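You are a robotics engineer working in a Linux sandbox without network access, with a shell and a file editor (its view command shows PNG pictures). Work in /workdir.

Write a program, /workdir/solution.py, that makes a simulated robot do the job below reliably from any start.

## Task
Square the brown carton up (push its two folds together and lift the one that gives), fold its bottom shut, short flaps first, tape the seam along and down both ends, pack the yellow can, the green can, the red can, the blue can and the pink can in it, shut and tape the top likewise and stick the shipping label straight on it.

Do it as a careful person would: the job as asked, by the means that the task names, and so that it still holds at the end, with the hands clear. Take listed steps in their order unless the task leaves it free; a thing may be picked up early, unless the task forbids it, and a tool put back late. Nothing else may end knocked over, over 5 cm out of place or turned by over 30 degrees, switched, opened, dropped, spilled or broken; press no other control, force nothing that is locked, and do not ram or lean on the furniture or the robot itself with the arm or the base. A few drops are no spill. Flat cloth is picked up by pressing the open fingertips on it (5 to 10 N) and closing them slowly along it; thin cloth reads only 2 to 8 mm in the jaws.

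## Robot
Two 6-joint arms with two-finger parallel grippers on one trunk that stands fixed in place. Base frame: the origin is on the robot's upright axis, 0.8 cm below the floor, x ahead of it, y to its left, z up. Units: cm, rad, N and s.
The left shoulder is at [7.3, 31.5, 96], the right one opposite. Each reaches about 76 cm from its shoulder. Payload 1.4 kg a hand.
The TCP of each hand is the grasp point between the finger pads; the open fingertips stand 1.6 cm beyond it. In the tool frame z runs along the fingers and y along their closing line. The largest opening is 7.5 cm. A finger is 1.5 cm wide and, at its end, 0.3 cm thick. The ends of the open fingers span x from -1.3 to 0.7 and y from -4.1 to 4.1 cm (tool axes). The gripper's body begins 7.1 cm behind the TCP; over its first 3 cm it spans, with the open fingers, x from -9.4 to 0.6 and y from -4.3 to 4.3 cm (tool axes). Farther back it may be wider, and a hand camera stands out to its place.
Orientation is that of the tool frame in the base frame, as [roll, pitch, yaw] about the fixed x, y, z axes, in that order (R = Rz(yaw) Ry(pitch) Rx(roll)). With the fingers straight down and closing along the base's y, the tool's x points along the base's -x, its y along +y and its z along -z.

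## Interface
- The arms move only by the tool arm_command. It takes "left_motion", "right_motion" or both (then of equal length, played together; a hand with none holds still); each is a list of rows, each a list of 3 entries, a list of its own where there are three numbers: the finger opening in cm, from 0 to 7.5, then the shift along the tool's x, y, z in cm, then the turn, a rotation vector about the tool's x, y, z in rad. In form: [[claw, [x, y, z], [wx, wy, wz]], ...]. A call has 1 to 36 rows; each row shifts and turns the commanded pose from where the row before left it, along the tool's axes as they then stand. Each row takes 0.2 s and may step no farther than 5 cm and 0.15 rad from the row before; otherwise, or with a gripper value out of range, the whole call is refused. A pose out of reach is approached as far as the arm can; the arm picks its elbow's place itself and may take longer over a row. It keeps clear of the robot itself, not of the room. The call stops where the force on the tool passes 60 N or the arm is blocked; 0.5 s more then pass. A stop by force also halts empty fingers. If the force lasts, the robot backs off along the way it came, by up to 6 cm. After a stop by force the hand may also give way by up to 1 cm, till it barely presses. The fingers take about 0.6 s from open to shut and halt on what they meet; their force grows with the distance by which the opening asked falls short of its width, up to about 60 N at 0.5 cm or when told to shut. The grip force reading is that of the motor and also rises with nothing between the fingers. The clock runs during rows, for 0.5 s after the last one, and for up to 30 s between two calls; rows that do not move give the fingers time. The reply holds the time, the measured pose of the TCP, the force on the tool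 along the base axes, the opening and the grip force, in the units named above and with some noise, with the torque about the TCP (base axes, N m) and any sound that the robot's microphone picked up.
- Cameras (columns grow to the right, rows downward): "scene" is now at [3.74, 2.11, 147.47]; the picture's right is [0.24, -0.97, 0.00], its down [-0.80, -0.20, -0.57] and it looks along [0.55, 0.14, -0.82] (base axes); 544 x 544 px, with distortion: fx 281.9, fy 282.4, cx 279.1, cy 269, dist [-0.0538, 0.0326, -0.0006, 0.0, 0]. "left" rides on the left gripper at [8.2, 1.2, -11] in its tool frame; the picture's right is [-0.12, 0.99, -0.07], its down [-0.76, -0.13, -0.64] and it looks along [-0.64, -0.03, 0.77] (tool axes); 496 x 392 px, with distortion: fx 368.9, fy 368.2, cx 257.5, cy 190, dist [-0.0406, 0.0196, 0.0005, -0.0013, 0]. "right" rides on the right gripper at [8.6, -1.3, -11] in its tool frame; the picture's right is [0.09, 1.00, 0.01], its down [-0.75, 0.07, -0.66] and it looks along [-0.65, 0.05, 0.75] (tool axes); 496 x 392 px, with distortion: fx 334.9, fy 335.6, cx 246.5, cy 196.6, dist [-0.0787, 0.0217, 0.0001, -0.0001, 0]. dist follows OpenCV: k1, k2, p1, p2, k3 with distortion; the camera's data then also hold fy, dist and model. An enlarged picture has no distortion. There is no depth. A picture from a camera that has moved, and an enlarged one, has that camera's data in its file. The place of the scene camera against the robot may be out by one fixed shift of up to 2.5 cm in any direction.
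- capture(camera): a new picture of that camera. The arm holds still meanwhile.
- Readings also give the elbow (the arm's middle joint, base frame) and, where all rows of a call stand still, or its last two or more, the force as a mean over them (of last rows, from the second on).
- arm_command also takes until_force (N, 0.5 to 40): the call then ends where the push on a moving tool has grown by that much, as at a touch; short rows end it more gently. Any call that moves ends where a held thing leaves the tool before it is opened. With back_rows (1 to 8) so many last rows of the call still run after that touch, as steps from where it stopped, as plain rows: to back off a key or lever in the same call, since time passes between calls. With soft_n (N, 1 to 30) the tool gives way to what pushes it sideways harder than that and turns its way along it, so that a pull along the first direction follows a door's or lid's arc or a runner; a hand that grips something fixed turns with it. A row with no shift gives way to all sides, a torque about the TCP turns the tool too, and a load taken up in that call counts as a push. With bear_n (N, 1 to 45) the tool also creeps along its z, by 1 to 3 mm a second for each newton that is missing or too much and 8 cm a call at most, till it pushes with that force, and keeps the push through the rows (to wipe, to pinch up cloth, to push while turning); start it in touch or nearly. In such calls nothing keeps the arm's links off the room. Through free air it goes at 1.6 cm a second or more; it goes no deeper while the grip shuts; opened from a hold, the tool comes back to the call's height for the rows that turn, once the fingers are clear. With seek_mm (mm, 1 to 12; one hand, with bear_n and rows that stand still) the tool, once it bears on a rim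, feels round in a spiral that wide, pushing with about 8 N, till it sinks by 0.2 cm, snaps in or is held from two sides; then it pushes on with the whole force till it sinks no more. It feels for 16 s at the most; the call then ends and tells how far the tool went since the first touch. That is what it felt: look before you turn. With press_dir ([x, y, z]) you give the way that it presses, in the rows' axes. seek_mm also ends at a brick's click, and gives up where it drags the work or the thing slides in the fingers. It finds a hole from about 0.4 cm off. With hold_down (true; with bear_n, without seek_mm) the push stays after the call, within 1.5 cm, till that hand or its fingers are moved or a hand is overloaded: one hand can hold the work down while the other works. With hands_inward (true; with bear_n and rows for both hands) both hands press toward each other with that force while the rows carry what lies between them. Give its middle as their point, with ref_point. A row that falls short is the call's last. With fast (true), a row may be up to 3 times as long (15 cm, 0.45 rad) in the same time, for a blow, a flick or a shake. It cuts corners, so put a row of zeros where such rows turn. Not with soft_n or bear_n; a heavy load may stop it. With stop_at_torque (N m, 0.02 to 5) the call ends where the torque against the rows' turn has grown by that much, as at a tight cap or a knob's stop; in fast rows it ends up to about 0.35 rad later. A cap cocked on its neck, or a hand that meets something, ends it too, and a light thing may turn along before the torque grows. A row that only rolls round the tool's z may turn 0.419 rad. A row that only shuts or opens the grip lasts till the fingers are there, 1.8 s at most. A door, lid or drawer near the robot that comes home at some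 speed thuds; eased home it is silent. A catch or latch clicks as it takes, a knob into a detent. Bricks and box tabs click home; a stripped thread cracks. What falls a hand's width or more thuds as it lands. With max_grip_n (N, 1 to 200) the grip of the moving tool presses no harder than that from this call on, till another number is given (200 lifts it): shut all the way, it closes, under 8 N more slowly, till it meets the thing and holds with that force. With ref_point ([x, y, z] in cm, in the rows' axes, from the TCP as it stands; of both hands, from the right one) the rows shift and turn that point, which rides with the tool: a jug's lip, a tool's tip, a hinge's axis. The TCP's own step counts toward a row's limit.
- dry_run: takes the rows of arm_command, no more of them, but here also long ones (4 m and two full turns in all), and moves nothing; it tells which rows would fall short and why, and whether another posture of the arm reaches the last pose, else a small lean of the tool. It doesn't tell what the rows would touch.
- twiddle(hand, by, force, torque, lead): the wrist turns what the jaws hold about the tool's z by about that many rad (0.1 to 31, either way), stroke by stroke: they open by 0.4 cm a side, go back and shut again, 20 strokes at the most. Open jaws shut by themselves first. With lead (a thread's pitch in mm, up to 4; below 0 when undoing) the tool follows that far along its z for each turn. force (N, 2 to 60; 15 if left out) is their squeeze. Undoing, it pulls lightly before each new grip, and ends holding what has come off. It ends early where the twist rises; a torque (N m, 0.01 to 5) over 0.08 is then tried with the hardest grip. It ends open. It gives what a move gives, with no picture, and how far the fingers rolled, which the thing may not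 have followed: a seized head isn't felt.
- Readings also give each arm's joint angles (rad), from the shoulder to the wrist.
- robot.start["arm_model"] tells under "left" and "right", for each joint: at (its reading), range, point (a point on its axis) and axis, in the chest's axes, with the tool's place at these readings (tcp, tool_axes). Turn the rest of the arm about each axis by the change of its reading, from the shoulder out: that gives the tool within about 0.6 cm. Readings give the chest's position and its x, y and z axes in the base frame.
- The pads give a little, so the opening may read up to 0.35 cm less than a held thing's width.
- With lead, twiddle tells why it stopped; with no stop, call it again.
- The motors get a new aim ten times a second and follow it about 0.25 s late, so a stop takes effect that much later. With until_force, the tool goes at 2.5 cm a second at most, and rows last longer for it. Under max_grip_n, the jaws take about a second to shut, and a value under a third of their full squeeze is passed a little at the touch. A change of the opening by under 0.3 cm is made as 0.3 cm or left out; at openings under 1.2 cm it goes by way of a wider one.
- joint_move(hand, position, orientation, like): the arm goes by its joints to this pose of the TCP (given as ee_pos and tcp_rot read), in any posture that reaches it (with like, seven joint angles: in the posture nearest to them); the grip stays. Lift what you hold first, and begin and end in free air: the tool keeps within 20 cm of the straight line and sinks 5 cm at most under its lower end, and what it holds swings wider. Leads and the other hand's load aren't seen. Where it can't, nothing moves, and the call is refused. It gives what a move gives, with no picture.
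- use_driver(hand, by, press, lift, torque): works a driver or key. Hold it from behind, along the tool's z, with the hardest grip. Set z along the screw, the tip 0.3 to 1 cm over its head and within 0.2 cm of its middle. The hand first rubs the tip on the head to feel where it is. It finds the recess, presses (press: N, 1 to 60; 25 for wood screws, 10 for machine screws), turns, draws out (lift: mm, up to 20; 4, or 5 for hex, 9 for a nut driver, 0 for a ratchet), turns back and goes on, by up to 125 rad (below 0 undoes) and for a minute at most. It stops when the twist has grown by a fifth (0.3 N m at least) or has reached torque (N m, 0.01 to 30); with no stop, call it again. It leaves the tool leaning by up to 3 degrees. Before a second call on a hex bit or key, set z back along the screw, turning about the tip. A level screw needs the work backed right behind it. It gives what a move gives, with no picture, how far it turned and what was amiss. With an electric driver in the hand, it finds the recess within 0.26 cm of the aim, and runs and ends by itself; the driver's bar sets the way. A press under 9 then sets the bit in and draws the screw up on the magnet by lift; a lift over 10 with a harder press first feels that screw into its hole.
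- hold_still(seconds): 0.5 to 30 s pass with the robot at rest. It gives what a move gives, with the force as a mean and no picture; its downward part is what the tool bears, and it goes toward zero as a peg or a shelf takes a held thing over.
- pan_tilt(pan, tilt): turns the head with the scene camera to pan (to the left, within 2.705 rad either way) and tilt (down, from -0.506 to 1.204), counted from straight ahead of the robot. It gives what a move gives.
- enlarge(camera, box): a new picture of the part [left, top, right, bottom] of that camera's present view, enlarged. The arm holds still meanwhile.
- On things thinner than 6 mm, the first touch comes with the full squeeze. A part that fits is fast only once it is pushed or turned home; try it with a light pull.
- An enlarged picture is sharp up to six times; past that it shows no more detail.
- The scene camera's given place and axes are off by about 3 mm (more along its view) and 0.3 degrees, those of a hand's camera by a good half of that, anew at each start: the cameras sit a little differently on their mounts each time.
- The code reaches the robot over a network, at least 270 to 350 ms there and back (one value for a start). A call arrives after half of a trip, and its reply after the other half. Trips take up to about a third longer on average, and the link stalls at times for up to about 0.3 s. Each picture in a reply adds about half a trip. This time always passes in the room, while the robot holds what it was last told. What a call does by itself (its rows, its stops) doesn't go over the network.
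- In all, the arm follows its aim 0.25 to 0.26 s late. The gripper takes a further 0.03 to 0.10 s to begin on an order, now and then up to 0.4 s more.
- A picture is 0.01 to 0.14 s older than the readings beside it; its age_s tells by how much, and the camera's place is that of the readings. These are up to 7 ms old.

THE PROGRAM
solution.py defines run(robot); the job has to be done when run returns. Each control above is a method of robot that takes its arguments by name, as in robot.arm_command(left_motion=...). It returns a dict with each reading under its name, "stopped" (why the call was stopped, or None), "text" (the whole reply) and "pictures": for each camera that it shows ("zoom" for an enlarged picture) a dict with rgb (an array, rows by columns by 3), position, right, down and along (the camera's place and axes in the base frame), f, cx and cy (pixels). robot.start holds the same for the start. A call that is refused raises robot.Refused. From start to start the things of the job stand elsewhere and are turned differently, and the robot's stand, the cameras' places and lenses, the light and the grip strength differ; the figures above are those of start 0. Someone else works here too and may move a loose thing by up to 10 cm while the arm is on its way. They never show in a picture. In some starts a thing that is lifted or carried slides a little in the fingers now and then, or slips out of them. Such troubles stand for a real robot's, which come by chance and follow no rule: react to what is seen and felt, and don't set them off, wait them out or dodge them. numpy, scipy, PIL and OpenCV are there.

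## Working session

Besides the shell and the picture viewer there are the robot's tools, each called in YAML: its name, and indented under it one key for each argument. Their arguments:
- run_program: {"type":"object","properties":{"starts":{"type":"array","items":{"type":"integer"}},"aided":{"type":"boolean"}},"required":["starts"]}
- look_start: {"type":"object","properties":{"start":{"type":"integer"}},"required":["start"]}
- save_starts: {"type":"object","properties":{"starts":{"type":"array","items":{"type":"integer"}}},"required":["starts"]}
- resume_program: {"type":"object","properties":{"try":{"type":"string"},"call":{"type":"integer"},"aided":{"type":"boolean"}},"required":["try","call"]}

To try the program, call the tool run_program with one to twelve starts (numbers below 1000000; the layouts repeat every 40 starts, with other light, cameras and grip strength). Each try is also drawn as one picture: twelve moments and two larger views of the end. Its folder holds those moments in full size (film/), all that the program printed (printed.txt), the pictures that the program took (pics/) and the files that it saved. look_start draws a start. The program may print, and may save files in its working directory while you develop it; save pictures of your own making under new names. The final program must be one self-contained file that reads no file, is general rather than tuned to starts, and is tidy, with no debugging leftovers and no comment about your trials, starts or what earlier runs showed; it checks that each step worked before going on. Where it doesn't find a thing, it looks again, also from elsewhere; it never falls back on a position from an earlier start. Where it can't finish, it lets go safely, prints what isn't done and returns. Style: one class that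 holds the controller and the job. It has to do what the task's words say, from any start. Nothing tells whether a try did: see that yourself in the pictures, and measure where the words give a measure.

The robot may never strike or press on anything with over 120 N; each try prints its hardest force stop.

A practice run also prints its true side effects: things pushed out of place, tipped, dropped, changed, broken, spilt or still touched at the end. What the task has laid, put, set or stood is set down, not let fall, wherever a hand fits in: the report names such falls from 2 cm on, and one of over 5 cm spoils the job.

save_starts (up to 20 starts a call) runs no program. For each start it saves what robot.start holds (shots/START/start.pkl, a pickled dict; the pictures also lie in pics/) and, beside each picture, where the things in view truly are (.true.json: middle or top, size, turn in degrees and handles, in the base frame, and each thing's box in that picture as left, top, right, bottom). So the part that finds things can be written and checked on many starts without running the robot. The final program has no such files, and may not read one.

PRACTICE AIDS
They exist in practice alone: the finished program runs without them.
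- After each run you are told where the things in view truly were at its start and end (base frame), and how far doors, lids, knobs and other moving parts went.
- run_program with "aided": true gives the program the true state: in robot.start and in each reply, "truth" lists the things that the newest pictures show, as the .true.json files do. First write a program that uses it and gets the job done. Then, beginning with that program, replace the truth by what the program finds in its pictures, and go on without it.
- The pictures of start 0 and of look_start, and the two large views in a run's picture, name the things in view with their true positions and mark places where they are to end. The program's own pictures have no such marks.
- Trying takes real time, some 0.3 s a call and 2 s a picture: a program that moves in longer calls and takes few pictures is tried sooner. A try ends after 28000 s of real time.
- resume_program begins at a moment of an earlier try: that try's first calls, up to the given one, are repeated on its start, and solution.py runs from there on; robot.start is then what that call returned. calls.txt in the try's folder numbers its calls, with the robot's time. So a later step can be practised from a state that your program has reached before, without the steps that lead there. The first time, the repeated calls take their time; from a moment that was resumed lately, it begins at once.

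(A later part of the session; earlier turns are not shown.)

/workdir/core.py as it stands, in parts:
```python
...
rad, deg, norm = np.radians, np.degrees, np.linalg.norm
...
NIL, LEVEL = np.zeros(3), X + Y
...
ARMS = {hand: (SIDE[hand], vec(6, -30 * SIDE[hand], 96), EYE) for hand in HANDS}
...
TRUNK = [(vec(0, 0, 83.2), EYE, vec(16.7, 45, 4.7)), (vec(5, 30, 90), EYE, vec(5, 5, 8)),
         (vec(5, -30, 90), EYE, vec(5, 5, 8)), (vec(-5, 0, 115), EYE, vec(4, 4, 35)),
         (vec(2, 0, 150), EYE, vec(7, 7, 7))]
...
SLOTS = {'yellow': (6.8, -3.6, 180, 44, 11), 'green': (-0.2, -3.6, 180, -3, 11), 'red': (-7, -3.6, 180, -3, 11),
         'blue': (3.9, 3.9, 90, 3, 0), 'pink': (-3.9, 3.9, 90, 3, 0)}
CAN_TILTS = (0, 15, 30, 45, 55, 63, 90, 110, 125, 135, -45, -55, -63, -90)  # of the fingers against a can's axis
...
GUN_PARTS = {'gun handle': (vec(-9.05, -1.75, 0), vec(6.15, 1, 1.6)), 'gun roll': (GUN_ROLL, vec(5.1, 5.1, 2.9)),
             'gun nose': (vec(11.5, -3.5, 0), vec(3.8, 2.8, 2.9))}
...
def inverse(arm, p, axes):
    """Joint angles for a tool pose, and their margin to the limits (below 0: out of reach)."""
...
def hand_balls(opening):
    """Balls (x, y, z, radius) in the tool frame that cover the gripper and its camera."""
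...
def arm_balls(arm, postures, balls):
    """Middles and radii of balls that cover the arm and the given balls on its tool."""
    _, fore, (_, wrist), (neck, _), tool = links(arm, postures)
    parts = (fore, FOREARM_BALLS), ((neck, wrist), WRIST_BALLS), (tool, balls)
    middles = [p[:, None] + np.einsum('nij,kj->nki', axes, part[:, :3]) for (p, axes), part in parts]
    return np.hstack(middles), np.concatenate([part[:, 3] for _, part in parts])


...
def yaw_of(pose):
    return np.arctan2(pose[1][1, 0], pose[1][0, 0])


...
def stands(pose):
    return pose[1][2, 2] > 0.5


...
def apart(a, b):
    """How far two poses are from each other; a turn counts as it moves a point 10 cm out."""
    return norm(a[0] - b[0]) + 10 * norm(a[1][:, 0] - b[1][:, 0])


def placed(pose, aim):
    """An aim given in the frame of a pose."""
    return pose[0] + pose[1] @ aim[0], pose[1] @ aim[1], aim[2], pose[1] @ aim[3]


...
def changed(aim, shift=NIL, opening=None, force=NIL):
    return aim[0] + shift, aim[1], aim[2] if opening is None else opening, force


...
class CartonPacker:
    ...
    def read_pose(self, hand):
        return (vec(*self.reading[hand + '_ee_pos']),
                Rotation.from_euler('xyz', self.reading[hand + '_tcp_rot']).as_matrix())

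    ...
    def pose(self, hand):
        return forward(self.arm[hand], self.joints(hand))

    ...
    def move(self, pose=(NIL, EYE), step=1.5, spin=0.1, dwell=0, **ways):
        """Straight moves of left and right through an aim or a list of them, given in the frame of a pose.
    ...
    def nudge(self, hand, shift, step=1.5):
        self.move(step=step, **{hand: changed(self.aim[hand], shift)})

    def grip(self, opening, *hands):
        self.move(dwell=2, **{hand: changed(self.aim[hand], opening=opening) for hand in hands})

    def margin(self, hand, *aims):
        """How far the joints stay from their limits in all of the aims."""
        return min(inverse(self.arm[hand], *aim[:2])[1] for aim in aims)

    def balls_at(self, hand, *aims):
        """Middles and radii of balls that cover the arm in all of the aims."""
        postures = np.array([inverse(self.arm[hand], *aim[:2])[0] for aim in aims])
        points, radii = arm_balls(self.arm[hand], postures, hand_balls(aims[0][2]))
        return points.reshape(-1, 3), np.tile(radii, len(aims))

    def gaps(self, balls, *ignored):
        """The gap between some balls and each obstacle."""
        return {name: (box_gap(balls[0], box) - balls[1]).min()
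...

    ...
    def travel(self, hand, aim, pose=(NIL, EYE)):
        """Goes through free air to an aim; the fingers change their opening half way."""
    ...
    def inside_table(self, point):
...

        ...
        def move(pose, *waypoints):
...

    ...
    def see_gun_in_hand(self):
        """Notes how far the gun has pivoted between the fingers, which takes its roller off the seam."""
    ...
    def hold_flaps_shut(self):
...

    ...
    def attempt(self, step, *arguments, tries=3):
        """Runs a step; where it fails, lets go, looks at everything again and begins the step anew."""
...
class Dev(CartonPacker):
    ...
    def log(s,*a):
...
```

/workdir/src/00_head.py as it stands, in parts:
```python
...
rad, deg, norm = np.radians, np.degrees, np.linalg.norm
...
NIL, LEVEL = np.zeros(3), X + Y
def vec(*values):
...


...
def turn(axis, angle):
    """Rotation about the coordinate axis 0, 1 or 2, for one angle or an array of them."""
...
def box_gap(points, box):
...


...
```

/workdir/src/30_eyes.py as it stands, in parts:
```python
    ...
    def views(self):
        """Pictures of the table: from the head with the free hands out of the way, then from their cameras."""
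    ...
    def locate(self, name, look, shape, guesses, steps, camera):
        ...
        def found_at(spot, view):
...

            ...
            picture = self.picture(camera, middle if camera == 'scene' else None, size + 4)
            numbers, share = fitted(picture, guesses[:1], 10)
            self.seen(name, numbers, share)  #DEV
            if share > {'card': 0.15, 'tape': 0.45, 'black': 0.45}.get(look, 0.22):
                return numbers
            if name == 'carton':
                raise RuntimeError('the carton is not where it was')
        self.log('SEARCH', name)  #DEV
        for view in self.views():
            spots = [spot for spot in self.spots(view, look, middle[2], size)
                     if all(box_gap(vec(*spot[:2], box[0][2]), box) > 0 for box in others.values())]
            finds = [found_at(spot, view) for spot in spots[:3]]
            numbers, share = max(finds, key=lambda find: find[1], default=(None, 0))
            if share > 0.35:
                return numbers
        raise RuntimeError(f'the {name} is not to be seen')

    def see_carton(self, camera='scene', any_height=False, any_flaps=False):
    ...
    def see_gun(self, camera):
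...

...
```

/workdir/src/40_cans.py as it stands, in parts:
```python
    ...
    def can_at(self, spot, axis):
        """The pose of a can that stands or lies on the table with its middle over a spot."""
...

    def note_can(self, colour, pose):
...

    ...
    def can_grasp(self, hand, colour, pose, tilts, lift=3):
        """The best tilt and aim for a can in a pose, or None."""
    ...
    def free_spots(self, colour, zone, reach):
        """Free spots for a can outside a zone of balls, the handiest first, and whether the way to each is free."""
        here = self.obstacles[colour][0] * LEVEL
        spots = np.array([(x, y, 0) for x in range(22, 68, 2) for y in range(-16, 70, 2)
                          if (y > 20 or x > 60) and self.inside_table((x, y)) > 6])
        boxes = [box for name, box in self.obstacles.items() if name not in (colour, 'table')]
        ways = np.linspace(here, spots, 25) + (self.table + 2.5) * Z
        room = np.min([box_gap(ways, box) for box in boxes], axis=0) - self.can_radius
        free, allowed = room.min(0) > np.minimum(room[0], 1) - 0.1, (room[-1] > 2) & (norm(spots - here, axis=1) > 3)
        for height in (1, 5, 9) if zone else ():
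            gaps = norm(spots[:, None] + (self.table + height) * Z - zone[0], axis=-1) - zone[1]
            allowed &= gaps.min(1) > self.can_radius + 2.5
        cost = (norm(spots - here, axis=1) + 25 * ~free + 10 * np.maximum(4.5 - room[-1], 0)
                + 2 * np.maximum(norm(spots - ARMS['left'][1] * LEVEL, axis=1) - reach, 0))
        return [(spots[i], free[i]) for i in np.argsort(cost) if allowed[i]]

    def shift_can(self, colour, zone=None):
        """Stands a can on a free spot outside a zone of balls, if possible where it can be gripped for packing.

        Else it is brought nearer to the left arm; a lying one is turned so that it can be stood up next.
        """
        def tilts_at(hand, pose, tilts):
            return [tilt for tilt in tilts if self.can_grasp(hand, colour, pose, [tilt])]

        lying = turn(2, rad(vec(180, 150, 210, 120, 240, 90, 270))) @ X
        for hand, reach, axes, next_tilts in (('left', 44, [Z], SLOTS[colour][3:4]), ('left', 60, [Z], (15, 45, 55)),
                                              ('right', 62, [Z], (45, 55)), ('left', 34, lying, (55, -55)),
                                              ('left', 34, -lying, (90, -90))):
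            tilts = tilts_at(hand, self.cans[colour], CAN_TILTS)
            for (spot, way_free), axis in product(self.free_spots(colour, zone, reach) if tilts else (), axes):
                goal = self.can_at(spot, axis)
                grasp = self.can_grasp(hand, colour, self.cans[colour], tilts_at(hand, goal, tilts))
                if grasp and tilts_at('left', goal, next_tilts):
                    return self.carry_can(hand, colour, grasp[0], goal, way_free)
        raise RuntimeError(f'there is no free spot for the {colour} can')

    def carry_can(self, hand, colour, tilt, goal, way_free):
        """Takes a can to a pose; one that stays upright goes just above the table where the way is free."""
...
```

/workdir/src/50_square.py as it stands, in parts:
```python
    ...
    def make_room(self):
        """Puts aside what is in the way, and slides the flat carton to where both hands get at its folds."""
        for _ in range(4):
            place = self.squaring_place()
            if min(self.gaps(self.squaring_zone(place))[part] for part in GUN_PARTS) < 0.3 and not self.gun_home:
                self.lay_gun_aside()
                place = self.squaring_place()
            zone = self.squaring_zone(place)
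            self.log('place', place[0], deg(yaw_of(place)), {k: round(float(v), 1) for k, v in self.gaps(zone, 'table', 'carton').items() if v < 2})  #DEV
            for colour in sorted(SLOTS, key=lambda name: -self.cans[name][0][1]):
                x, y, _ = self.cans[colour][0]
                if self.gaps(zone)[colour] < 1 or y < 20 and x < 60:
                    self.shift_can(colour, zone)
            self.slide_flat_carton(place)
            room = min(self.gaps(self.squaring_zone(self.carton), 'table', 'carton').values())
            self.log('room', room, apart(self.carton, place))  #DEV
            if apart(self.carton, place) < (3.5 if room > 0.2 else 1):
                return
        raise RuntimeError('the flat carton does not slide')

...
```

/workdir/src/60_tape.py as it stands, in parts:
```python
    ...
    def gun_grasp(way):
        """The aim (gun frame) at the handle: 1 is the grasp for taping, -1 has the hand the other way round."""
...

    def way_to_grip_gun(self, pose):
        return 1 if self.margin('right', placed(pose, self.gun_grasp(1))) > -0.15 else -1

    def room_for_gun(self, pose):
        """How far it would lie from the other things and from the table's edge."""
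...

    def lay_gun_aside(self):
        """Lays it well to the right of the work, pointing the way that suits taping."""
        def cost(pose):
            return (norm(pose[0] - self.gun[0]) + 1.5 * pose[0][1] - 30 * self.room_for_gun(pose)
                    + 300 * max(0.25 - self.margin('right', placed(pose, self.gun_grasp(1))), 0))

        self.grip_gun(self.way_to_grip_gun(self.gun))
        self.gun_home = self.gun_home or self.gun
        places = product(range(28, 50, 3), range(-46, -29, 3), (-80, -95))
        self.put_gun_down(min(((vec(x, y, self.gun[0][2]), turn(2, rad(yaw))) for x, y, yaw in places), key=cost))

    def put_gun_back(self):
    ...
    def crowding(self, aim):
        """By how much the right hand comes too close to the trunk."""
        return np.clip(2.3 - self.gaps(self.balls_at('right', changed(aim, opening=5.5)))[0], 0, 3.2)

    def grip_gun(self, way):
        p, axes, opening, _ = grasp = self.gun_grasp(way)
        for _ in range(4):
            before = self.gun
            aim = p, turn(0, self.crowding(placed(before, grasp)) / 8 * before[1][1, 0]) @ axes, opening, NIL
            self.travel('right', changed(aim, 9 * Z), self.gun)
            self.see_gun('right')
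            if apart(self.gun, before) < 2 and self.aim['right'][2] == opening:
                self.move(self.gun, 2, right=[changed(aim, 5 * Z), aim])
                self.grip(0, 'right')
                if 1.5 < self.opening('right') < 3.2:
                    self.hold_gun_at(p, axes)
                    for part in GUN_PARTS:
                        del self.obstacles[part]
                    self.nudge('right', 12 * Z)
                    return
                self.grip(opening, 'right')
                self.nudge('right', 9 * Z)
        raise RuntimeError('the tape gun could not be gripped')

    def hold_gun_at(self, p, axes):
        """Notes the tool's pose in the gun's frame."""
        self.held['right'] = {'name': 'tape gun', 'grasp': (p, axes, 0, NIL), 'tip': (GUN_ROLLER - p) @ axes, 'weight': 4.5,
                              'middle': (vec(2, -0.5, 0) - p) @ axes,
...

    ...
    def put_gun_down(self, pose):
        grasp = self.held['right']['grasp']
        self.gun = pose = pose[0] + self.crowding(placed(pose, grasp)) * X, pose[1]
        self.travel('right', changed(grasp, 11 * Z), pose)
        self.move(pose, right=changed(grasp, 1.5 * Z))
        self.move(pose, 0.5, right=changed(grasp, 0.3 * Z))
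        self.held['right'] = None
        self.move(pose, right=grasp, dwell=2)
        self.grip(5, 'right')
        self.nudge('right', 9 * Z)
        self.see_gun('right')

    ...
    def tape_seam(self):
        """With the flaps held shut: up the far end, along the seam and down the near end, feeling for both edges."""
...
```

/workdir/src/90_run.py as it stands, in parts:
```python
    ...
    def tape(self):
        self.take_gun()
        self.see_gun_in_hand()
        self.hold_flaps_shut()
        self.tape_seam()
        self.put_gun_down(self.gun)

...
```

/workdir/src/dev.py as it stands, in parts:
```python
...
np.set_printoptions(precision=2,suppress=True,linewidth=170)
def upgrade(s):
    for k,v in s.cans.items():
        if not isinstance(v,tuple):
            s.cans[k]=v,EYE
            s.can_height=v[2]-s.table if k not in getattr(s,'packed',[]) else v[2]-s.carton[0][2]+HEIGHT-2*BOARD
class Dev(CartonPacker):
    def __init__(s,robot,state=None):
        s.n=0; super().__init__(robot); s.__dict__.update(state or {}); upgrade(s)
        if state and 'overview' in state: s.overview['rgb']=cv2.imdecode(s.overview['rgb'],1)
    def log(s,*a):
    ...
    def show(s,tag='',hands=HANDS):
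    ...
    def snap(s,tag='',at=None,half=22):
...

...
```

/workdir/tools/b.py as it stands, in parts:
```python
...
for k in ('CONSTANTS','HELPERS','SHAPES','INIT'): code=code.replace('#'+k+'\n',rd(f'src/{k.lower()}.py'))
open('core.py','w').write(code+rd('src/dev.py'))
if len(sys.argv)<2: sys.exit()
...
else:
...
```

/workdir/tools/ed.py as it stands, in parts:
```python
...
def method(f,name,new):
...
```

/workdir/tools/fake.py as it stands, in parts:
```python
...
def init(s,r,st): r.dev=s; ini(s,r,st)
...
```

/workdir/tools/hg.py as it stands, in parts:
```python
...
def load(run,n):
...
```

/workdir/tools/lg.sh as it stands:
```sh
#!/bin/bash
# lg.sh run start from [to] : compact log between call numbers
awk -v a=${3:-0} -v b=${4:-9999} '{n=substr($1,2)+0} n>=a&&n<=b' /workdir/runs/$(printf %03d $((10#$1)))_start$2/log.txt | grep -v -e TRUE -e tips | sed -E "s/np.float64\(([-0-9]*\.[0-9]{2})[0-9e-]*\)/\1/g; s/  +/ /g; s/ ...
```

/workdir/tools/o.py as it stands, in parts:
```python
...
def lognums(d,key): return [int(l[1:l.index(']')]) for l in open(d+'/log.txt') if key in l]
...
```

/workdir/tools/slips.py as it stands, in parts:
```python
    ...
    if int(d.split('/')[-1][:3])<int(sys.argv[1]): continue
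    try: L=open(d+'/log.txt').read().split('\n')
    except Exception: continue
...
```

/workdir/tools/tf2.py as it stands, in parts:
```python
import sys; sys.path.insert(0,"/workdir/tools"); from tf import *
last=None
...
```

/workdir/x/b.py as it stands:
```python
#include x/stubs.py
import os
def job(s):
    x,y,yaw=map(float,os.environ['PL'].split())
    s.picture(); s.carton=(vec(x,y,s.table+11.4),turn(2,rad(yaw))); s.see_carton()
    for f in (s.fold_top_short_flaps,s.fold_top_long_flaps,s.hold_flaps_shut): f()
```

```bash
cd /workdir && sed -n 1,196p src/00_head.py | grep -v '^$' | cut -c1-160 | sed -n 1,200p; cat src/helpers.py | grep -A1 '^def' | grep -v '^--'
```

```text
"""Sets up a flat carton, packs five cans in it, tapes it shut and labels it.
Units are cm, N and rad in the base frame; the angles of flaps and leans are in degrees.
An "aim" is a tuple (TCP position, tool axes, finger opening, force to exert).
A "box" is a tuple (middle, axes, half sizes), an "arm" one of (side, shoulder, axes of its mount).
"""
import re
from contextlib import suppress
from functools import partial
from itertools import product, starmap
import cv2
import numpy as np
from scipy.ndimage import map_coordinates
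from scipy.spatial.transform import Rotation
rad, deg, norm = np.radians, np.degrees, np.linalg.norm
EYE = np.eye(3)
X, Y, Z = EYE
NIL, LEVEL = np.zeros(3), X + Y
def vec(*values):
    return np.array(values, float)
# The robot
HANDS = ('left', 'right')
SIDE = {'left': -1.0, 'right': 1.0}
OTHER = {'left': 'right', 'right': 'left'}
ARMS = {hand: (SIDE[hand], vec(6, -30 * SIDE[hand], 96), EYE) for hand in HANDS}
JOINT_LOW = vec(-2.583, -1.536, 0.035, -1.536, 0.035, -2.059)
JOINT_HIGH = vec(3.019, 2.059, 3.054, 1.536, 3.107, 2.059)
JOINT_STIFFNESS = vec(80, 80, 80, 10, 10, 10)
JOINT_SAG = rad(vec(0, 1.0, 0.33, 2.9, 3.3, 0))
JOINT_PLAY = rad(vec(0.17, 0.04, 0, 0, 0.15, 0.05))
JOINT_LEVER = vec(45, 45, 35, 22, 17, 9)
PARKED = vec(-0.75, 0.1, 1.5, 1.2, 1.57, 0)
WRIST_TO_TCP = vec(4.4, 0, 16.63)
FINGERTIP = vec(0, 0, 1.6)
FOREARM_BALLS = vec((0, 0, 0, 5.5), (-3.5, -4, 3.5, 5), (-3.5, 4, 3.5, 5), (-6, 0, 9, 4), (-6, 0, 14, 3.5),
                    (-6, 0, 19, 3.5), (-6, 0, 24.5, 4.5))
WRIST_BALLS = vec((-6.7, 0, 0, 4.7))
TRUNK = [(vec(0, 0, 83.2), EYE, vec(16.7, 45, 4.7)), (vec(5, 30, 90), EYE, vec(5, 5, 8)),
         (vec(5, -30, 90), EYE, vec(5, 5, 8)), (vec(-5, 0, 115), EYE, vec(4, 4, 35)),
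         (vec(2, 0, 150), EYE, vec(7, 7, 7))]
#CONSTANTS
def unit(v):
    return v / norm(v, axis=-1, keepdims=True)
def rotation(rotvec):
    return Rotation.from_rotvec(rotvec).as_matrix()
def rotvec_of(matrix):
    return Rotation.from_matrix(matrix).as_rotvec()
def turn(axis, angle):
    """Rotation about the coordinate axis 0, 1 or 2, for one angle or an array of them."""
    i, j = (axis + 1) % 3, (axis + 2) % 3
    m = np.zeros(np.shape(angle) + (3, 3))
    m[..., axis, axis] = 1
    m[..., i, i] = m[..., j, j] = np.cos(angle)
    m[..., j, i] = np.sin(angle)
    m[..., i, j] = -m[..., j, i]
    return m
def frame(z, x):
    """Axes with the given z, and x as near to the given one as can be."""
    z = unit(z)
    x = unit(x - z * (z @ x))
    return np.column_stack([x, np.cross(z, x), z])
def links(arm, q):
    """Origin and axes of upper arm, forearm, wrist, hand and tool, for one posture or many."""
    s, shoulder, mount = arm
    base = mount @ turn(2, s * q[..., 0])
    upper = base @ turn(1, q[..., 1])
    fore = upper @ turn(1, q[..., 2])
    wrist = fore @ turn(1, q[..., 3])
    tool = wrist @ turn(0, s * (q[..., 4] - np.pi / 2)) @ turn(2, s * q[..., 5])
    steps = [base @ vec(2, 0, 0), upper @ vec(0, 0, 26.4), fore @ vec(-6, 0, 24.5), wrist @ vec(0, 0, 7.4),
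             tool @ WRIST_TO_TCP]
    return list(zip(shoulder + np.cumsum(steps, axis=0), (upper, fore, wrist, tool, tool)))
def forward(arm, q):
    return links(arm, q)[-1]
def inverse(arm, p, axes):
    """Joint angles for a tool pose, and their margin to the limits (below 0: out of reach)."""
    s, shoulder, mount = arm
    w = (p - axes @ WRIST_TO_TCP - shoulder) @ mount
    swing = np.arctan2(w[1], w[0])
    m = turn(2, -swing) @ mount.T @ axes
    pitch = (np.arctan2(m[0, 2], m[2, 2]) + 0.5) % (2 * np.pi) - 0.5
    out, up = np.hypot(w[0], w[1]) - 2 - 7.4 * np.sin(pitch), w[2] - 7.4 * np.cos(pitch)
    upper, fore, span = 26.4, 25.224, np.hypot(out, up)
    bend = np.arccos(np.clip((span ** 2 - upper ** 2 - fore ** 2) / (2 * upper * fore), -1, 1))
    lift = np.arctan2(out, up) - np.arctan2(fore * np.sin(bend), upper + fore * np.cos(bend))
    elbow = bend + 0.2402
    q = vec(s * swing, lift, elbow, pitch - lift - elbow, np.pi / 2 - s * np.arcsin(np.clip(m[1, 2], -1, 1)),
            s * np.arctan2(m[1, 0], m[1, 1]))
    return q, min((q - JOINT_LOW).min(), (JOINT_HIGH - q).min(), (upper + fore - span) / 10)
def jacobian(arm, q, point):
    """Motion (m) of a point on the tool for each joint's turn."""
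    (p0, upper), (p1, _), (p2, wrist), (p3, tool), _ = links(arm, q)
    s, y = arm[0], upper[:, 1]
    axes = np.array([s * Z, y, y, y, s * wrist[:, 0], s * tool[:, 2]])
    return np.cross(axes, point - np.array([arm[1], p0, p1, p2, p3, p3])).T / 100
def hand_balls(opening):
    """Balls (x, y, z, radius) in the tool frame that cover the gripper and its camera."""
    w = opening / 2
    half = np.array([(-0.3, w + 0.1, 0.8, 0.9), (-1, w + 0.2, -1.5, 1.5), (-1.8, w + 0.4, -4.3, 2.3),
                     (-5, w + 0.6, -6, 2), (-1.7, 2, -9, 2.9), (-7, 2, -9, 2.9)])
    middle = [(-4.4, 0, -13, 3.5), (-4.4, 0, -17, 4.5), (8.6, 0, -11.7, 2.5), (3.5, 0, -11.5, 1.6)]
    return np.vstack([middle, half, half * vec(1, -1, 1, 1)])
def arm_balls(arm, postures, balls):
    """Middles and radii of balls that cover the arm and the given balls on its tool."""
    _, fore, (_, wrist), (neck, _), tool = links(arm, postures)
    parts = (fore, FOREARM_BALLS), ((neck, wrist), WRIST_BALLS), (tool, balls)
    middles = [p[:, None] + np.einsum('nij,kj->nki', axes, part[:, :3]) for (p, axes), part in parts]
    return np.hstack(middles), np.concatenate([part[:, 3] for _, part in parts])
def box_gap(points, box):
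    middle, axes, half = box
    d = np.abs((points - middle) @ axes) - half
    return norm(np.maximum(d, 0), axis=-1) + np.minimum(d.max(-1), 0)
def project(picture, points):
    """Pixels of points of the base frame."""
    local = (points - picture['position']) @ picture['axes']
    n = local[..., :2] / local[..., 2:]
    r2 = (n ** 2).sum(-1, keepdims=True)
    return picture['centre'] + picture['focus'] * n * (1 + picture['k'][0] * r2 + picture['k'][1] * r2 ** 2)
def rays(picture, pixels):
    """Directions in the base frame that pixels look along."""
    n = seen = (pixels - picture['centre']) / picture['focus']
    for _ in range(5):
        r2 = (n ** 2).sum(-1, keepdims=True)
        n = seen / (1 + picture['k'][0] * r2 + picture['k'][1] * r2 ** 2)
    return unit(n @ picture['axes'][:, :2].T + picture['axes'][:, 2])
def on_level(picture, pixels, height):
    """Points at a given height that pixels show."""
    d = rays(picture, pixels)
    return picture['position'] + d * (height - picture['position'][2]) / d[..., 2:]
def fit(errors, x, tolerances):
    """Gauss-Newton; errors(x) gives the measurements' errors, weighed robustly, and the priors' ones."""
    for tolerance in tolerances:
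        measured, prior = errors(x)
        now = np.r_[measured, prior]
        weight = np.r_[(1 + (measured / tolerance) ** 2) ** -0.5, np.ones(len(prior))]
        slope = np.array([np.concatenate(errors(x + step)) - now for step in 1e-3 * np.eye(len(x))]) * 1e3
        x = x - np.linalg.lstsq((slope * weight).T, now * weight, rcond=None)[0]
    return x
#HELPERS
#SHAPES
class CartonPacker:
    """The controller of both arms, the eyes and the job. A step that fails raises RuntimeError."""
    def __init__(self, robot):
        self.robot = robot
        self.reading = dict(robot.start)
        self.arm = dict(ARMS)
        self.joint_offset = {hand: np.zeros(6) for hand in HANDS}
        self.camera_offset = np.zeros(6)
        self.obstacles = {'table': (vec(60, 0, 43), EYE, vec(45, 90, 43))}
        self.aim, self.posture, self.commanded = {}, {}, {}
        self.last_way = {hand: np.zeros(6) for hand in HANDS}
        self.held = {hand: None for hand in HANDS}
        for hand in HANDS:
            self.take_over(hand, self.opening(hand))
#INIT
def plan_view(picture, middle, axes, half, density):
    """The picture laid on the plane of the first two axes; columns run along the first, rows along the second."""
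def opened(mask, size):
    """The mask without what is thinner than size."""
def blobs(mask):
    """The pixels of each connected part of a mask, the largest first."""
def yaw_of(pose):
    return np.arctan2(pose[1][1, 0], pose[1][0, 0])
def pose_of(numbers):
    return numbers[:3], turn(2, numbers[3])
def stands(pose):
    return pose[1][2, 2] > 0.5
def between(a, b, t):
    """The pose part of the way from one pose to another."""
def apart(a, b):
    """How far two poses are from each other; a turn counts as it moves a point 10 cm out."""
def placed(pose, aim):
    """An aim given in the frame of a pose."""
def undone(pose):
    """The base frame as seen from a pose."""
def changed(aim, shift=NIL, opening=None, force=NIL):
    return aim[0] + shift, aim[1], aim[2] if opening is None else opening, force
def pressing(aim, force):
    return changed(aim, force=-force * Z)
def touch(point, axes, opening=0, force=NIL):
    """The aim that has the middle of the fingertips at a point."""
def downward(heading, tilt):
    """Tool axes with the camera toward a heading, and the fingers down and tilted away from it."""
def on_flap(out, ahead, angle, radius, force=0, opening=0, tilt=20, shift=NIL):
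    """The aim (carton frame) with the outer finger's tip on the outer face of the flap on the side out.
```

```bash
cd /workdir && cat src/init.py; python3 - <<'E'
import sys; sys.path.insert(0,'tools'); from ed import *
method('src/40_cans.py','shift_can','''    def way_to_shift_can(self, colour, zone):
        """How to stand a can on a free spot outside a zone of balls, if possible where it can be gripped for packing.

        Else it is brought nearer to the left arm; a lying one is turned so that it can be stood up next.
        """
        def tilts_at(hand, pose, tilts):
            return [tilt for tilt in tilts if self.can_grasp(hand, colour, pose, [tilt])]

        lying = turn(2, rad(vec(180, 150, 210, 120, 240, 90, 270))) @ X
        for hand, reach, axes, next_tilts in (('left', 44, [Z], SLOTS[colour][3:4]), ('left', 60, [Z], (15, 45, 55)),
                                              ('right', 62, [Z], (45, 55)), ('left', 34, lying, (55, -55)),
                                              ('left', 34, -lying, (90, -90))):
            tilts = tilts_at(hand, self.cans[colour], CAN_TILTS)
            for (spot, way_free), axis in product(self.free_spots(colour, zone, reach) if tilts else (), axes):
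                goal = self.can_at(spot, axis)
                grasp = self.can_grasp(hand, colour, self.cans[colour], tilts_at(hand, goal, tilts))
                if grasp and tilts_at('left', goal, next_tilts):
                    return hand, colour, grasp[0], goal, way_free
        return None

    def shift_can(self, colour, zone=NO_BALLS):
        """Takes a can to a better spot. While no hand gets at it, its neighbours are put aside, the nearest first."""
        middle = self.obstacles[colour][0]
        wider = np.vstack([zone[0], middle]), np.r_[zone[1], 8]
        for name in sorted(SLOTS.keys() & self.obstacles, key=lambda name: norm(self.obstacles[name][0] - middle)):
            if name != colour and (way := self.way_to_shift_can(name, wider)):
                self.carry_can(*way)
            if way := self.way_to_shift_can(colour, zone):
                return self.carry_can(*way)
        raise RuntimeError(f'no hand gets at the {colour} can')
''')
sub('src/40_cans.py',"for height in (1, 5, 9) if zone else ():","for height in (1, 5, 9):","allowed &= gaps.min(1) > self.can_radius + 2.5","allowed &= (gaps > self.can_radius + 2.5).all(1)")
sub('src/00_head.py',"NIL, LEVEL = np.zeros(3), X + Y\n","NIL, LEVEL = np.zeros(3), X + Y\nNO_BALLS = np.zeros((0, 3)), np.zeros(0)\n")
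E
python3 tools/b.py; python3 -V
cat > tools/mc.py <<'E'
# Monte Carlo of dropped cans: mc.py seed n
import sys; sys.path.insert(0,"/workdir/tools"); from hg import *; from o import *
import time
R=np.random.default_rng(int(sys.argv[1]))
cps=[(d.split('/')[-1],int(l[1:l.index(']')]),l.split()[3]) for d in sorted(glob.glob('/workdir/runs/10[67]_*')) for l in open(d+'/log.txt') if 'CHECKPOINT pack_can' in l]
bad=0;tot=0
for it in range(int(sys.argv[2])):
    run,n,colour=cps[R.integers(len(cps))]; u=R.random(6)
    s=load(run,n)
    if not stands(s.cans[colour]): continue
    p=s.obstacles[colour][0]*LEVEL
    if u[0]<.2: p=p+(s.carton[0]*LEVEL-p)*u[1]*.6
    axis=Z if u[2]<.35 else turn(2,u[3]*6.283)@X
    d=turn(2,u[4]*6.283)@X; L=np.interp(u[5],(0,.45,.85,1),(0,3,10,30))
    def room(q):
        top,ax=s.can_at(q,axis); pts=np.linspace(top-axis*2,top-axis*(s.can_height-2),5)
        return min(box_gap(pts,b).min()-(0.0 if k not in SLOTS else -0.4) for k,b in s.obstacles.items() if k not in(colour,'table'))-s.can_radius
    if room(p)<0: continue
    for _ in range(int(L*2)):
        if room(p+d/2)<0 or s.inside_table(p+d/2)<2: break
        p=p+d/2
    s.note_can(colour,s.can_at(p,axis)); seq=[]; t0=time.time(); tot+=1
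    if len(sys.argv)>3 and it not in eval(sys.argv[3]): continue
    s.carry_can=lambda hand,c,tilt,goal,free:(s.note_can(c,goal),seq.append(('' if c==colour else c[0].upper())+hand[0].replace('l','')+str(tilt)+'LU'[int(goal[1][2,2]>.5)]))
    s.turn_carton=lambda goal:(seq.append('C'),s.obstacles.update(carton=(s.obstacles['carton'][0]+goal[0]-s.carton[0],goal[1],s.obstacles['carton'][2])),setattr(s,'carton',goal))
    s.park=lambda *h:None
    cg=box_gap(s.obstacles[colour][0],s.obstacles['carton'])
    try:
        for _ in range(5):
            if not stands(s.cans[colour]) or not s.can_grasp('left',colour,s.cans[colour],SLOTS[colour][3:4],12): s.shift_can(colour)
            else: break
        else: raise RuntimeError
    except RuntimeError: seq.append('X'); bad+=1
    if 'X' in seq or len(seq)>3 or time.time()-t0>40: print(it,run,n,colour,p[:2].round(),'stands' if axis[2] else round(u[3]*360),'carton gap %.1f'%cg,','.join(seq),'%.0fs'%(time.time()-t0),flush=True)
print(bad,'of',tot)
E
(timeout 560 python3 tools/mc.py 1 70 > /tmp/mc1.txt &  timeout 560 python3 tools/mc.py 2 70 > /tmp/mc2.txt; wait); cat /tmp/mc1.txt /tmp/mc2.txt
```

```text
        self.overview = self.white = self.table_outline = self.bench = self.gun_home = None
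        self.table, self.cans, self.can_radius, self.can_height, self.packed = 0, {}, 2.65, 9, []
        self.carton, self.gun, self.label = ((height * Z, turn(2, -np.pi / 2)) for height in (0, 2.9, FEEDER[2]))
        self.fold_height = 0.3
        self.stance, self.shear, self.flaps, self.sounds = 'lying', 2, np.zeros(4), ''
Python 3.13.15
13 107_start267 381 pink [52.  6.] stands carton gap 2.8 X 0s
47 106_start244 381 pink [62.  5.] 20 carton gap 13.2 X 2s
56 106_start244 381 pink [64. -0.] 158 carton gap 16.2 X 0s
3 of 67
10 107_start268 354 blue [53.  0.] 223 carton gap 4.2 P15U,X 4s
17 107_start272 445 pink [35. 22.] 325 carton gap 3.6 X 0s
22 107_start267 381 pink [76. -2.] 295 carton gap 28.1 X 0s
3 of 59
```

```bash
cd /workdir && python3 - <<'E'
import sys; sys.path.insert(0,'tools'); from ed import *
sub('src/30_eyes.py',"""        for view in self.views():
            spots =""","""        finds = [(None, 0)]
        for view in self.views():
            spots =""","""            finds = [found_at(spot, view) for spot in spots[:3]]
            numbers, share = max(finds, key=lambda find: find[1], default=(None, 0))
            if share > 0.35:
                return numbers
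        raise RuntimeError(f'the {name} is not to be seen')
""","""            finds += [found_at(spot, view) for spot in spots[:3]]
            numbers, share = max(finds, key=lambda find: find[1])
            if share > 0.35:
                break
        if share < 0.2:
            raise RuntimeError(f'the {name} is not to be seen')
        return numbers
""")
method('src/60_tape.py','lay_gun_aside','''    def lay_gun_aside(self):
        """Lays it well to the right of the work, pointing the way that suits taping."""
        def cost(pose):
            return (norm(pose[0] - self.gun[0]) + 1.5 * pose[0][1] - 30 * self.room_for_gun(pose)
                    + 300 * max(0.25 - self.margin('right', placed(pose, self.gun_grasp(1))), 0))

        self.grip_gun(self.way_to_grip_gun(self.gun))
        places = product(range(28, 50, 3), range(-46, -29, 3), (-80, -95))
        self.put_gun_down(min(((vec(x, y, self.gun[0][2]), turn(2, rad(yaw))) for x, y, yaw in places), key=cost))
        self.gun_aside = True
''')
method('src/60_tape.py','grip_gun','''    def grip_gun(self, way):
        """Lifts it by its handle. Near the trunk, the hand leans and comes in aslant."""
        p, axes, _, _ = grasp = self.gun_grasp(way)
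        for _ in range(4):
            before, crowding = self.gun, min(self.crowding(placed(self.gun, grasp)), 5)
            lean, opening = turn(0, crowding / 8 * before[1][1, 0]), 5.5 - 0.15 * crowding
            aim = p + 0.1 * crowding * Z, lean @ axes, opening, NIL
            self.travel('right', changed(aim, 9 * lean @ Z), self.gun)
            self.see_gun('right')
            if apart(self.gun, before) < 2 and self.aim['right'][2] == opening:
                self.move(self.gun, 2, right=[changed(aim, 5 * lean @ Z), aim])
                self.grip(0, 'right')
                gripped, self.gun_home = 1.5 < self.opening('right') < 3.2, self.gun_home or self.gun
                if gripped:
                    self.hold_gun_at(p, axes)
                    self.obstacles = {name: box for name, box in self.obstacles.items() if name not in GUN_PARTS}
                else:
                    self.grip(opening, 'right')
                self.nudge('right', 12 * before[1] @ lean @ Z)
                if gripped:
                    return
        raise RuntimeError('the tape gun could not be gripped')
''')
sub('src/60_tape.py',"return np.clip(2.3 - self.gaps(self.balls_at('right', changed(aim, opening=5.5)))[0], 0, 3.2)","return max(2.3 - self.gaps(self.balls_at('right', changed(aim, opening=5.5)))[0], 0)",
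"""        self.gun = pose = pose[0] + self.crowding(placed(pose, grasp)) * X, pose[1]
        self.travel('right', changed(grasp, 11 * Z), pose)
        self.move(pose, right=changed(grasp, 1.5 * Z))
        self.move(pose, 0.5, right=changed(grasp, 0.3 * Z))
        self.held['right'] = None
        self.move(pose, right=grasp, dwell=2)
""","""        self.gun = pose[0] + min(self.crowding(placed(pose, grasp)), 3.2) * X, pose[1]
        self.travel('right', changed(grasp, 11 * Z), self.gun)
        self.move(self.gun, right=changed(grasp, 1.5 * Z))
        self.move(self.gun, 0.5, right=changed(grasp, 0.3 * Z))
        self.held['right'], self.gun_home = None, None if pose is self.gun_home else self.gun_home
        self.move(self.gun, right=grasp, dwell=2)
""")
sub('src/50_square.py',"and not self.gun_home:","and not self.gun_aside:")
sub('src/init.py',"self.fold_height = 0.3","self.fold_height, self.gun_aside = 0.3, False")
sub('src/90_run.py',"""        self.tape_seam()
        self.put_gun_down(self.gun)""","""        self.tape_seam()
        self.put_gun_down(self.gun if self.gun_aside else self.gun_home)""")
sub('src/dev.py',"def upgrade(s):\n","def upgrade(s):\n")
E
grep -n "gun_home" src/*.py | cut -c1-150; cat x/ly.py; cat > /tmp/t2.py <<'E'
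import sys; sys.path.insert(0,"/workdir/tools"); from hg import *; from o import *
for d in sorted(glob.glob('/workdir/runs/10[0167]_*')):
    ns=lognums(d,'CHECKPOINT tape')
    if ns:
        try: s=load(d.split('/')[-1],ns[0])
        except Exception as e: continue
        c=s.crowding(placed(s.gun,s.gun_grasp(1)))
        if c>0: print(d[-12:],s.gun[0].round(1),round(deg(yaw_of(s.gun))),round(c,1))
s=load('107_start259',490); print(s.gun[0],s.crowding(placed(s.gun,s.gun_grasp(1))))
E
python3 tools/b.py; python3 /tmp/t2.py
```

```text
src/60_tape.py:30:        if self.gun_home:
src/60_tape.py:31:            self.grip_gun(self.way_to_grip_gun(self.gun_home))
src/60_tape.py:32:            (x, y, _), axes = self.gun_home
src/60_tape.py:57:                gripped, self.gun_home = 1.5 < self.opening('right') < 3.2, self.gun_home or self.gun
src/60_tape.py:93:        self.held['right'], self.gun_home = None, None if pose is self.gun_home else self.gun_home
src/90_run.py:70:        self.put_gun_down(self.gun if self.gun_aside else self.gun_home)
src/init.py:1:        self.overview = self.white = self.table_outline = self.bench = self.gun_home = None
def job(s):
    c=[k for k in SLOTS if k not in s.packed][0]
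    s.see_can(c,None,any_lean=True)
    o=Dev.set_can_down
    def f(s,hand,colour,aim,opening):
        o(s,hand,colour,aim,opening); s.show('set',[hand]); s.snap('set',aim[0],15); s.log(s.truth()[colour+' can'],s.cans[colour][0])
    Dev.set_can_down=f
    s.attempt(s.pack_can,c)
101_start231 [ 32.1 -36.9  76.3] -49 2.8
107_start259 [ 24.8 -37.6  77.3] -88 1.8
[ 22.42 -35.28  77.33] 4.94299496397178
```

```bash
cd /workdir && python3 - <<'E'
import sys; sys.path.insert(0,'tools'); from ed import *
sub('src/dev.py',"s.__dict__.update(state or {}); upgrade(s)","s.__dict__.update(state or {}); upgrade(s)\n        if state and 'gun_aside' not in state: s.gun_aside=bool(s.gun_home)")
E
cat > x/g.py <<'E'
def job(s):
    s.attempt(s.take_gun); s.show('took'); s.snap('took',s.gun[0],25)
    s.see_gun_in_hand(); s.snap('took',s.carton[0],25)
    s.hold_flaps_shut(); s.tape_seam(); s.put_gun_down(s.gun)
E
python3 tools/b.py x/g.py 107_start259 472
```

```text
(no output)
```

resume_program:
  try: "107_start259"
  call: 472
  aided: true

```text
start 259: the program ran to its end; ended at 1078 s after 38 calls; force stops 0; side effects: none; picture: runs/108_start259/film.png
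truly, at the start (base frame, cm): brown carton middle [45.9, 1.6, 74.5], turned -95.0 degrees; yellow can middle [52.4, 33.9, 78.7], turned 72.0 degrees; brown carton inside top [41.0, 2.0, 82.1], turned -95.0 degrees; green can middle [39.0, 21.6, 78.7], turned -72.0 degrees; red can middle [26.9, 20.3, 78.7], turned 88.0 degrees; blue can middle [26.4, 32.4, 78.7], turned 17.0 degrees; pink can middle [41.0, 28.8, 78.7], turned -141.0 degrees; shipping label middle [45.3, -37.5, 81.8], turned -120.0 degrees; red tape gun middle [24.7, -37.5, 77.2], turned -88.0 degrees; label feeder middle [47.6, -38.8, 78.0], turned -120.0 degrees; brown carton left bottom flap middle [37.3, 5.4, 75.1], turned to 0.0 degrees (shut 90.0, open 0.0); brown carton front bottom flap middle [36.6, 2.5, 74.5], turned to 0.0 degrees (shut 90.0, open 0.0); brown carton left wall middle [46.2, 4.6, 75.1], turned to 2.0 degrees (shut 90.0, open 0.0); brown carton right bottom flap middle [35.3, -15.5, 74.7], turned to -0.0 degrees (shut 90.0, open 0.0); brown carton back bottom flap middle [35.2, -12.5, 75.4], turned to 0.0 degrees (shut 90.0, open 0.0); brown carton right wall middle [44.2, -16.4, 74.7], turned to 2.0 degrees (shut 90.0, open 0.0)
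truly, at the end (base frame, cm): brown carton middle [40.4, -7.6, 80.0], turned 168.0 degrees; yellow can middle [46.9, -4.7, 79.4], turned -56.0 degrees; brown carton inside top [42.0, -0.1, 75.1], turned 168.0 degrees; green can middle [40.2, -3.8, 79.0], turned -2.0 degrees; red can middle [33.3, -2.4, 79.4], turned -35.0 degrees; blue can middle [46.0, 2.8, 79.4], turned -94.0 degrees; pink can middle [38.1, 4.4, 79.4], turned -13.0 degrees; shipping label middle [45.3, -37.5, 81.8], turned -120.0 degrees; red tape gun middle [22.2, -35.1, 77.2], turned -84.0 degrees; label feeder middle [47.6, -38.8, 78.0], turned -120.0 degrees; brown carton front bottom flap middle [41.2, -3.9, 74.5], turned to 90.0 degrees (shut 90.0, open 0.0); brown carton right wall middle [31.3, 2.2, 80.0], turned to 87.4 degrees (shut 90.0, open 0.0); brown carton front top flap middle [41.1, -4.7, 87.9], turned to 52.7 degrees (shut 90.0, open 0.0); brown carton right top flap middle [35.0, 1.5, 85.3], turned to 88.7 degrees (shut 90.0, open 0.0); brown carton left bottom flap middle [48.4, -1.7, 74.8], turned to 89.7 degrees (shut 90.0, open 0.0); brown carton back bottom flap middle [42.2, 3.8, 74.5], turned to 90.0 degrees (shut 90.0, open 0.0)
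truly, parts that move: brown carton left bottom flap turns from 90 (shut) to 0 (open) degrees: 0 at the start, -0.3 to 162.2 on the way, 89.7 at the end; brown carton front bottom flap turns from 90 (shut) to 0 (open) degrees: 0 at the start, -14.5 to 90.5 on the way, 90 at the end; brown carton left wall turns from 90 (shut) to 0 (open) degrees: 2 at the start, 2 to 135 on the way, 87.4 at the end; brown carton right bottom flap turns from 90 (shut) to 0 (open) degrees: -0 at the start, -7 to 160.7 on the way, 89.7 at the end; brown carton back bottom flap turns from 90 (shut) to 0 (open) degrees: 0 at the start, -12 to 90.5 on the way, 90 at the end; brown carton right wall turns from 90 (shut) to 0 (open) degrees: 2 at the start, 2 to 135 on the way, 87.4 at the end; brown carton back wall turns from 90 (shut) to 0 (open) degrees: 178 at the start, 45 to 178 on the way, 92.6 at the end; brown carton back top flap turns from 90 (shut) to 0 (open) degrees: 0 at the start, -12.5 to 90.3 on the way, 48.3 at the end
Trying again: a move failed: out of reach.
Trying again: a move failed: out of reach.
```

```bash
cd /workdir && W=220 tools/lg.sh 108 259 | grep -v -e spill -e carton; grep -n "" runs/108_start259/calls.txt | sed -n '473,480p' | cut -c1-200
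```

```text
[472] CP take_gun t 1002.4
[474] see tape gun [22.3 -35.3 77.3 -83] 1.0 off [0.1 -0.2 0.1 1.1]
[476] see tape gun [22.5 -35.3 77.3 -84] 0.8 off [0.3 -0.2 0.1 -0.5]
[477] TEXT right hand out of reach, approached as far as the arm can: row 5 (row 5: the arm would meet the robot's body; short by 0.9 cm and 0.0 rad)
[478] TROUBLE a move failed: out of reach
[490] CP take_gun t 1034.4
[492] see tape gun [22.5 -35.2 77.3 -84] 0.79 off [0.3 -0.1 0.1 -0.3]
[493] TEXT right hand out of reach, approached as far as the arm can: row 6 (row 6: the arm would meet the robot's body; short by 1.2 cm and 0.0 rad)
[494] TROUBLE a move failed: out of reach
[506] CP take_gun t 1063.8
[508] see tape gun [22.5 -35.3 77.3 -84] 0.8 off [0.3 -0.2 0.1 -0.3]
[509] TEXT right hand out of reach, approached as far as the arm can: row 6 (row 6: the arm would meet the robot's body; short by 1.1 cm and 0.0 rad)
[510] TROUBLE a move failed: out of reach
[510] FAILED RuntimeError: a move failed: out of reach
[510] CP end t 1077.7
473:473 1013.1 s arm_command
474:474 1013.4 s capture
475:475 1015.4 s arm_command
476:476 1015.8 s capture
477:477 1017.9 s arm_command
478:478 1019.0 s joint_move
479:479 1020.1 s arm_command
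480:480 1021.6 s arm_command
```

```bash
cd /workdir && cat > /tmp/t2.py <<'E'
import sys; sys.path.insert(0,"/workdir/tools"); from hg import *; from o import *
s=load('108_start259',510)
p,ax=s.read_pose('right'); print(p,ax[:,2],s.pose('right')[0],s.opening('right'),s.gun[0],s.table, (s.pose('right')[0]-s.gun[0])@s.gun[1])
q=inverse(ARMS['right'],p,ax)[0]; print(q)
P,r=arm_balls(ARMS['right'],q[None],hand_balls(s.opening('right')))
for k,b in enumerate(TRUNK[:3]):
    g=box_gap(P[0],b)-r; i=np.argsort(g)[:4]; print(k,[(int(j),P[0][j].round(1),round(g[j],1)) for j in i])
E
python3 /tmp/t2.py
```

```text
[ 21.06 -28.72  77.98] [-0.5  -0.37 -0.78] [ 20.66 -29.16  78.15] 4.8 [ 22.46 -35.27  77.33] 74.42989853521075 [-6.26 -1.19  0.82]
[ 0.48  0.6   2.27  0.95  1.66 -1.36]
0 [(12, array([ 18.6, -29.2,  78.8]), np.float64(1.0)), (13, array([ 19.4, -27.7,  80.5]), np.float64(1.2)), (15, array([ 20. , -22.5,  83.4]), np.float64(1.3)), (14, array([ 20.4, -26. ,  82.6]), np.float64(1.4))]
1 [(2, array([ 22.9, -16.6, 115.4]), np.float64(41.9)), (7, array([ 32.5, -16.1,  85.9]), np.float64(42.2)), (6, array([ 32. , -16.4,  95.9]), np.float64(42.4)), (9, array([ 28.1, -18.4,  90.3]), np.float64(42.5))]
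2 [(13, array([ 19.4, -27.7,  80.5]), np.float64(8.0)), (14, array([ 20.4, -26. ,  82.6]), np.float64(8.1)), (12, array([ 18.6, -29.2,  78.8]), np.float64(8.3)), (15, array([ 20. , -22.5,  83.4]), np.float64(8.3))]
```

```bash
cd /workdir && python3 - <<'E'
import sys; sys.path.insert(0,'tools'); from ed import *
method('src/60_tape.py','grip_gun','''    def grip_gun(self, way):
        """Lifts it by its handle. Near the trunk, the hand leans, and comes and goes aslant."""
        p, axes, opening, _ = grasp = self.gun_grasp(way)
        for _ in range(4):
            before = self.gun
            lean = turn(0, self.crowding(placed(before, grasp)) / 8 * before[1][1, 0])
            aim, away = (p, lean @ axes, opening, NIL), before[1] @ lean @ lean @ Z
            self.travel('right', changed(aim, 9 * lean @ Z), self.gun)
            self.see_gun('right')
            if apart(self.gun, before) < 2 and self.aim['right'][2] == opening:
                self.gun_home = self.gun_home or self.gun
                self.move(self.gun, 2, right=[changed(aim, 5 * lean @ Z), aim])
                self.grip(0, 'right')
                if 1.5 < self.opening('right') < 3.2:
                    self.hold_gun_at(p, axes)
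                    for part in GUN_PARTS:
                        del self.obstacles[part]
                    self.nudge('right', 12 * away)
                    return
                self.grip(opening, 'right')
                self.nudge('right', 9 * away)
        raise RuntimeError('the tape gun could not be gripped')
''')
sub('src/60_tape.py',"return max(2.3 - self.gaps(self.balls_at('right', changed(aim, opening=5.5)))[0], 0)","return np.clip(2.3 - self.gaps(self.balls_at('right', changed(aim, opening=5.5)))[0], 0, 3.2)","min(self.crowding(placed(pose, grasp)), 3.2)","self.crowding(placed(pose, grasp))")
E
python3 tools/b.py x/ly.py 107_start254 387
```

```text
(no output)
```

resume_program:
  try: "107_start254"
  call: 387
  aided: true

```text
start 254: the program ran to its end; ended at 897 s after 61 calls; force stops 0; side effects: none; picture: runs/109_start254/film.png
truly, at the start (base frame, cm): brown carton middle [49.0, 7.0, 75.0], turned -85.0 degrees; yellow can middle [49.8, 36.6, 79.2], turned 68.0 degrees; brown carton inside top [44.1, 6.6, 82.7], turned -85.0 degrees; green can middle [34.9, 44.8, 79.2], turned -22.0 degrees; red can middle [54.7, 22.9, 79.2], turned -141.0 degrees; blue can middle [22.3, 40.4, 79.2], turned -94.0 degrees; pink can middle [31.1, 25.6, 79.2], turned 150.0 degrees; shipping label middle [50.2, -36.9, 82.3], turned -90.0 degrees; red tape gun middle [33.2, -34.5, 77.7], turned -94.0 degrees; label feeder middle [52.8, -36.9, 78.6], turned -90.0 degrees; brown carton right bottom flap middle [41.6, -11.7, 75.3], turned to -0.0 degrees (shut 90.0, open 0.0); brown carton back bottom flap middle [40.9, -8.7, 75.9], turned to 0.0 degrees (shut 90.0, open 0.0); brown carton right wall middle [50.5, -11.0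, 75.3], turned to 2.0 degrees (shut 90.0, open 0.0); brown carton back wall middle [50.3, -8.0, 75.9], turned to 178.0 degrees (shut 90.0, open 0.0); brown carton left bottom flap middle [39.8, 9.2, 75.6], turned to 0.0 degrees (shut 90.0, open 0.0); brown carton back top flap middle [59.6, -7.2, 75.9], turned to 0.0 degrees (shut 90.0, open 0.0)
truly, at the end (base frame, cm): brown carton middle [33.6, 1.0, 80.6], turned 162.0 degrees; yellow can middle [40.2, 3.6, 79.9], turned -59.0 degrees; green can middle [34.0, 5.0, 79.5], turned 54.0 degrees; red can middle [27.6, 7.5, 79.9], turned 111.0 degrees; blue can middle [36.0, 49.6, 79.2], turned -92.0 degrees; pink can middle [26.2, 53.4, 79.2], turned 169.0 degrees; shipping label middle [50.2, -36.9, 82.3], turned -90.0 degrees; brown carton right top flap middle [25.6, 11.8, 89.6], turned to -0.0 degrees (shut 90.0, open 0.0); brown carton front top flap middle [33.6, 1.1, 89.9], turned to 0.3 degrees (shut 90.0, open 0.0); brown carton back top flap middle [37.8, 15.9, 89.9], turned to -0.7 degrees (shut 90.0, open 0.0); brown carton left top flap middle [45.9, 5.0, 89.6], turned to -0.9 degrees (shut 90.0, open 0.0); brown carton right wall middle [25.6, 11.8, 80.6], turned to 87.4 degrees (shut 90.0, open 0.0); brown carton back wall middle [37.8, 15.8, 80.6], turned to 92.6 degrees (shut 90.0, open 0.0); brown carton right bottom flap middle [29.2, 10.7, 75.4], turned to 90.0 degrees (shut 90.0, open 0.0); brown carton left wall middle [45.8, 5.1, 80.6], turned to 87.4 degrees (shut 90.0, open 0.0); brown carton front bottom flap middle [34.8, 4.7, 75.0], turned to 90.3 degrees (shut 90.0, open 0.0)
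truly, parts that move: brown carton right bottom flap turns from 90 (shut) to 0 (open) degrees: -0 at the start, -6.7 to 161.5 on the way, 90 at the end; brown carton back bottom flap turns from 90 (shut) to 0 (open) degrees: 0 at the start, -13.8 to 90.5 on the way, 90.3 at the end; brown carton right wall turns from 90 (shut) to 0 (open) degrees: 2 at the start, 2 to 135 on the way, 87.4 at the end; brown carton back wall turns from 90 (shut) to 0 (open) degrees: 178 at the start, 45 to 178 on the way, 92.6 at the end; brown carton left bottom flap turns from 90 (shut) to 0 (open) degrees: 0 at the start, -0.8 to 161.4 on the way, 90 at the end; brown carton back top flap turns from 90 (shut) to 0 (open) degrees: 0 at the start, -1 to 1.6 on the way, -0.7 at the end; brown carton front bottom flap turns from 90 (shut) to 0 (open) degrees: 0 at the start, -11.8 to 90.5 on the way, 90.3 at the end; brown carton left wall turns from 90 (shut) to 0 (open) degrees: 2 at the start, 2 to 135 on the way, 87.4 at the end
Trying again: a move failed: out of reach.
```

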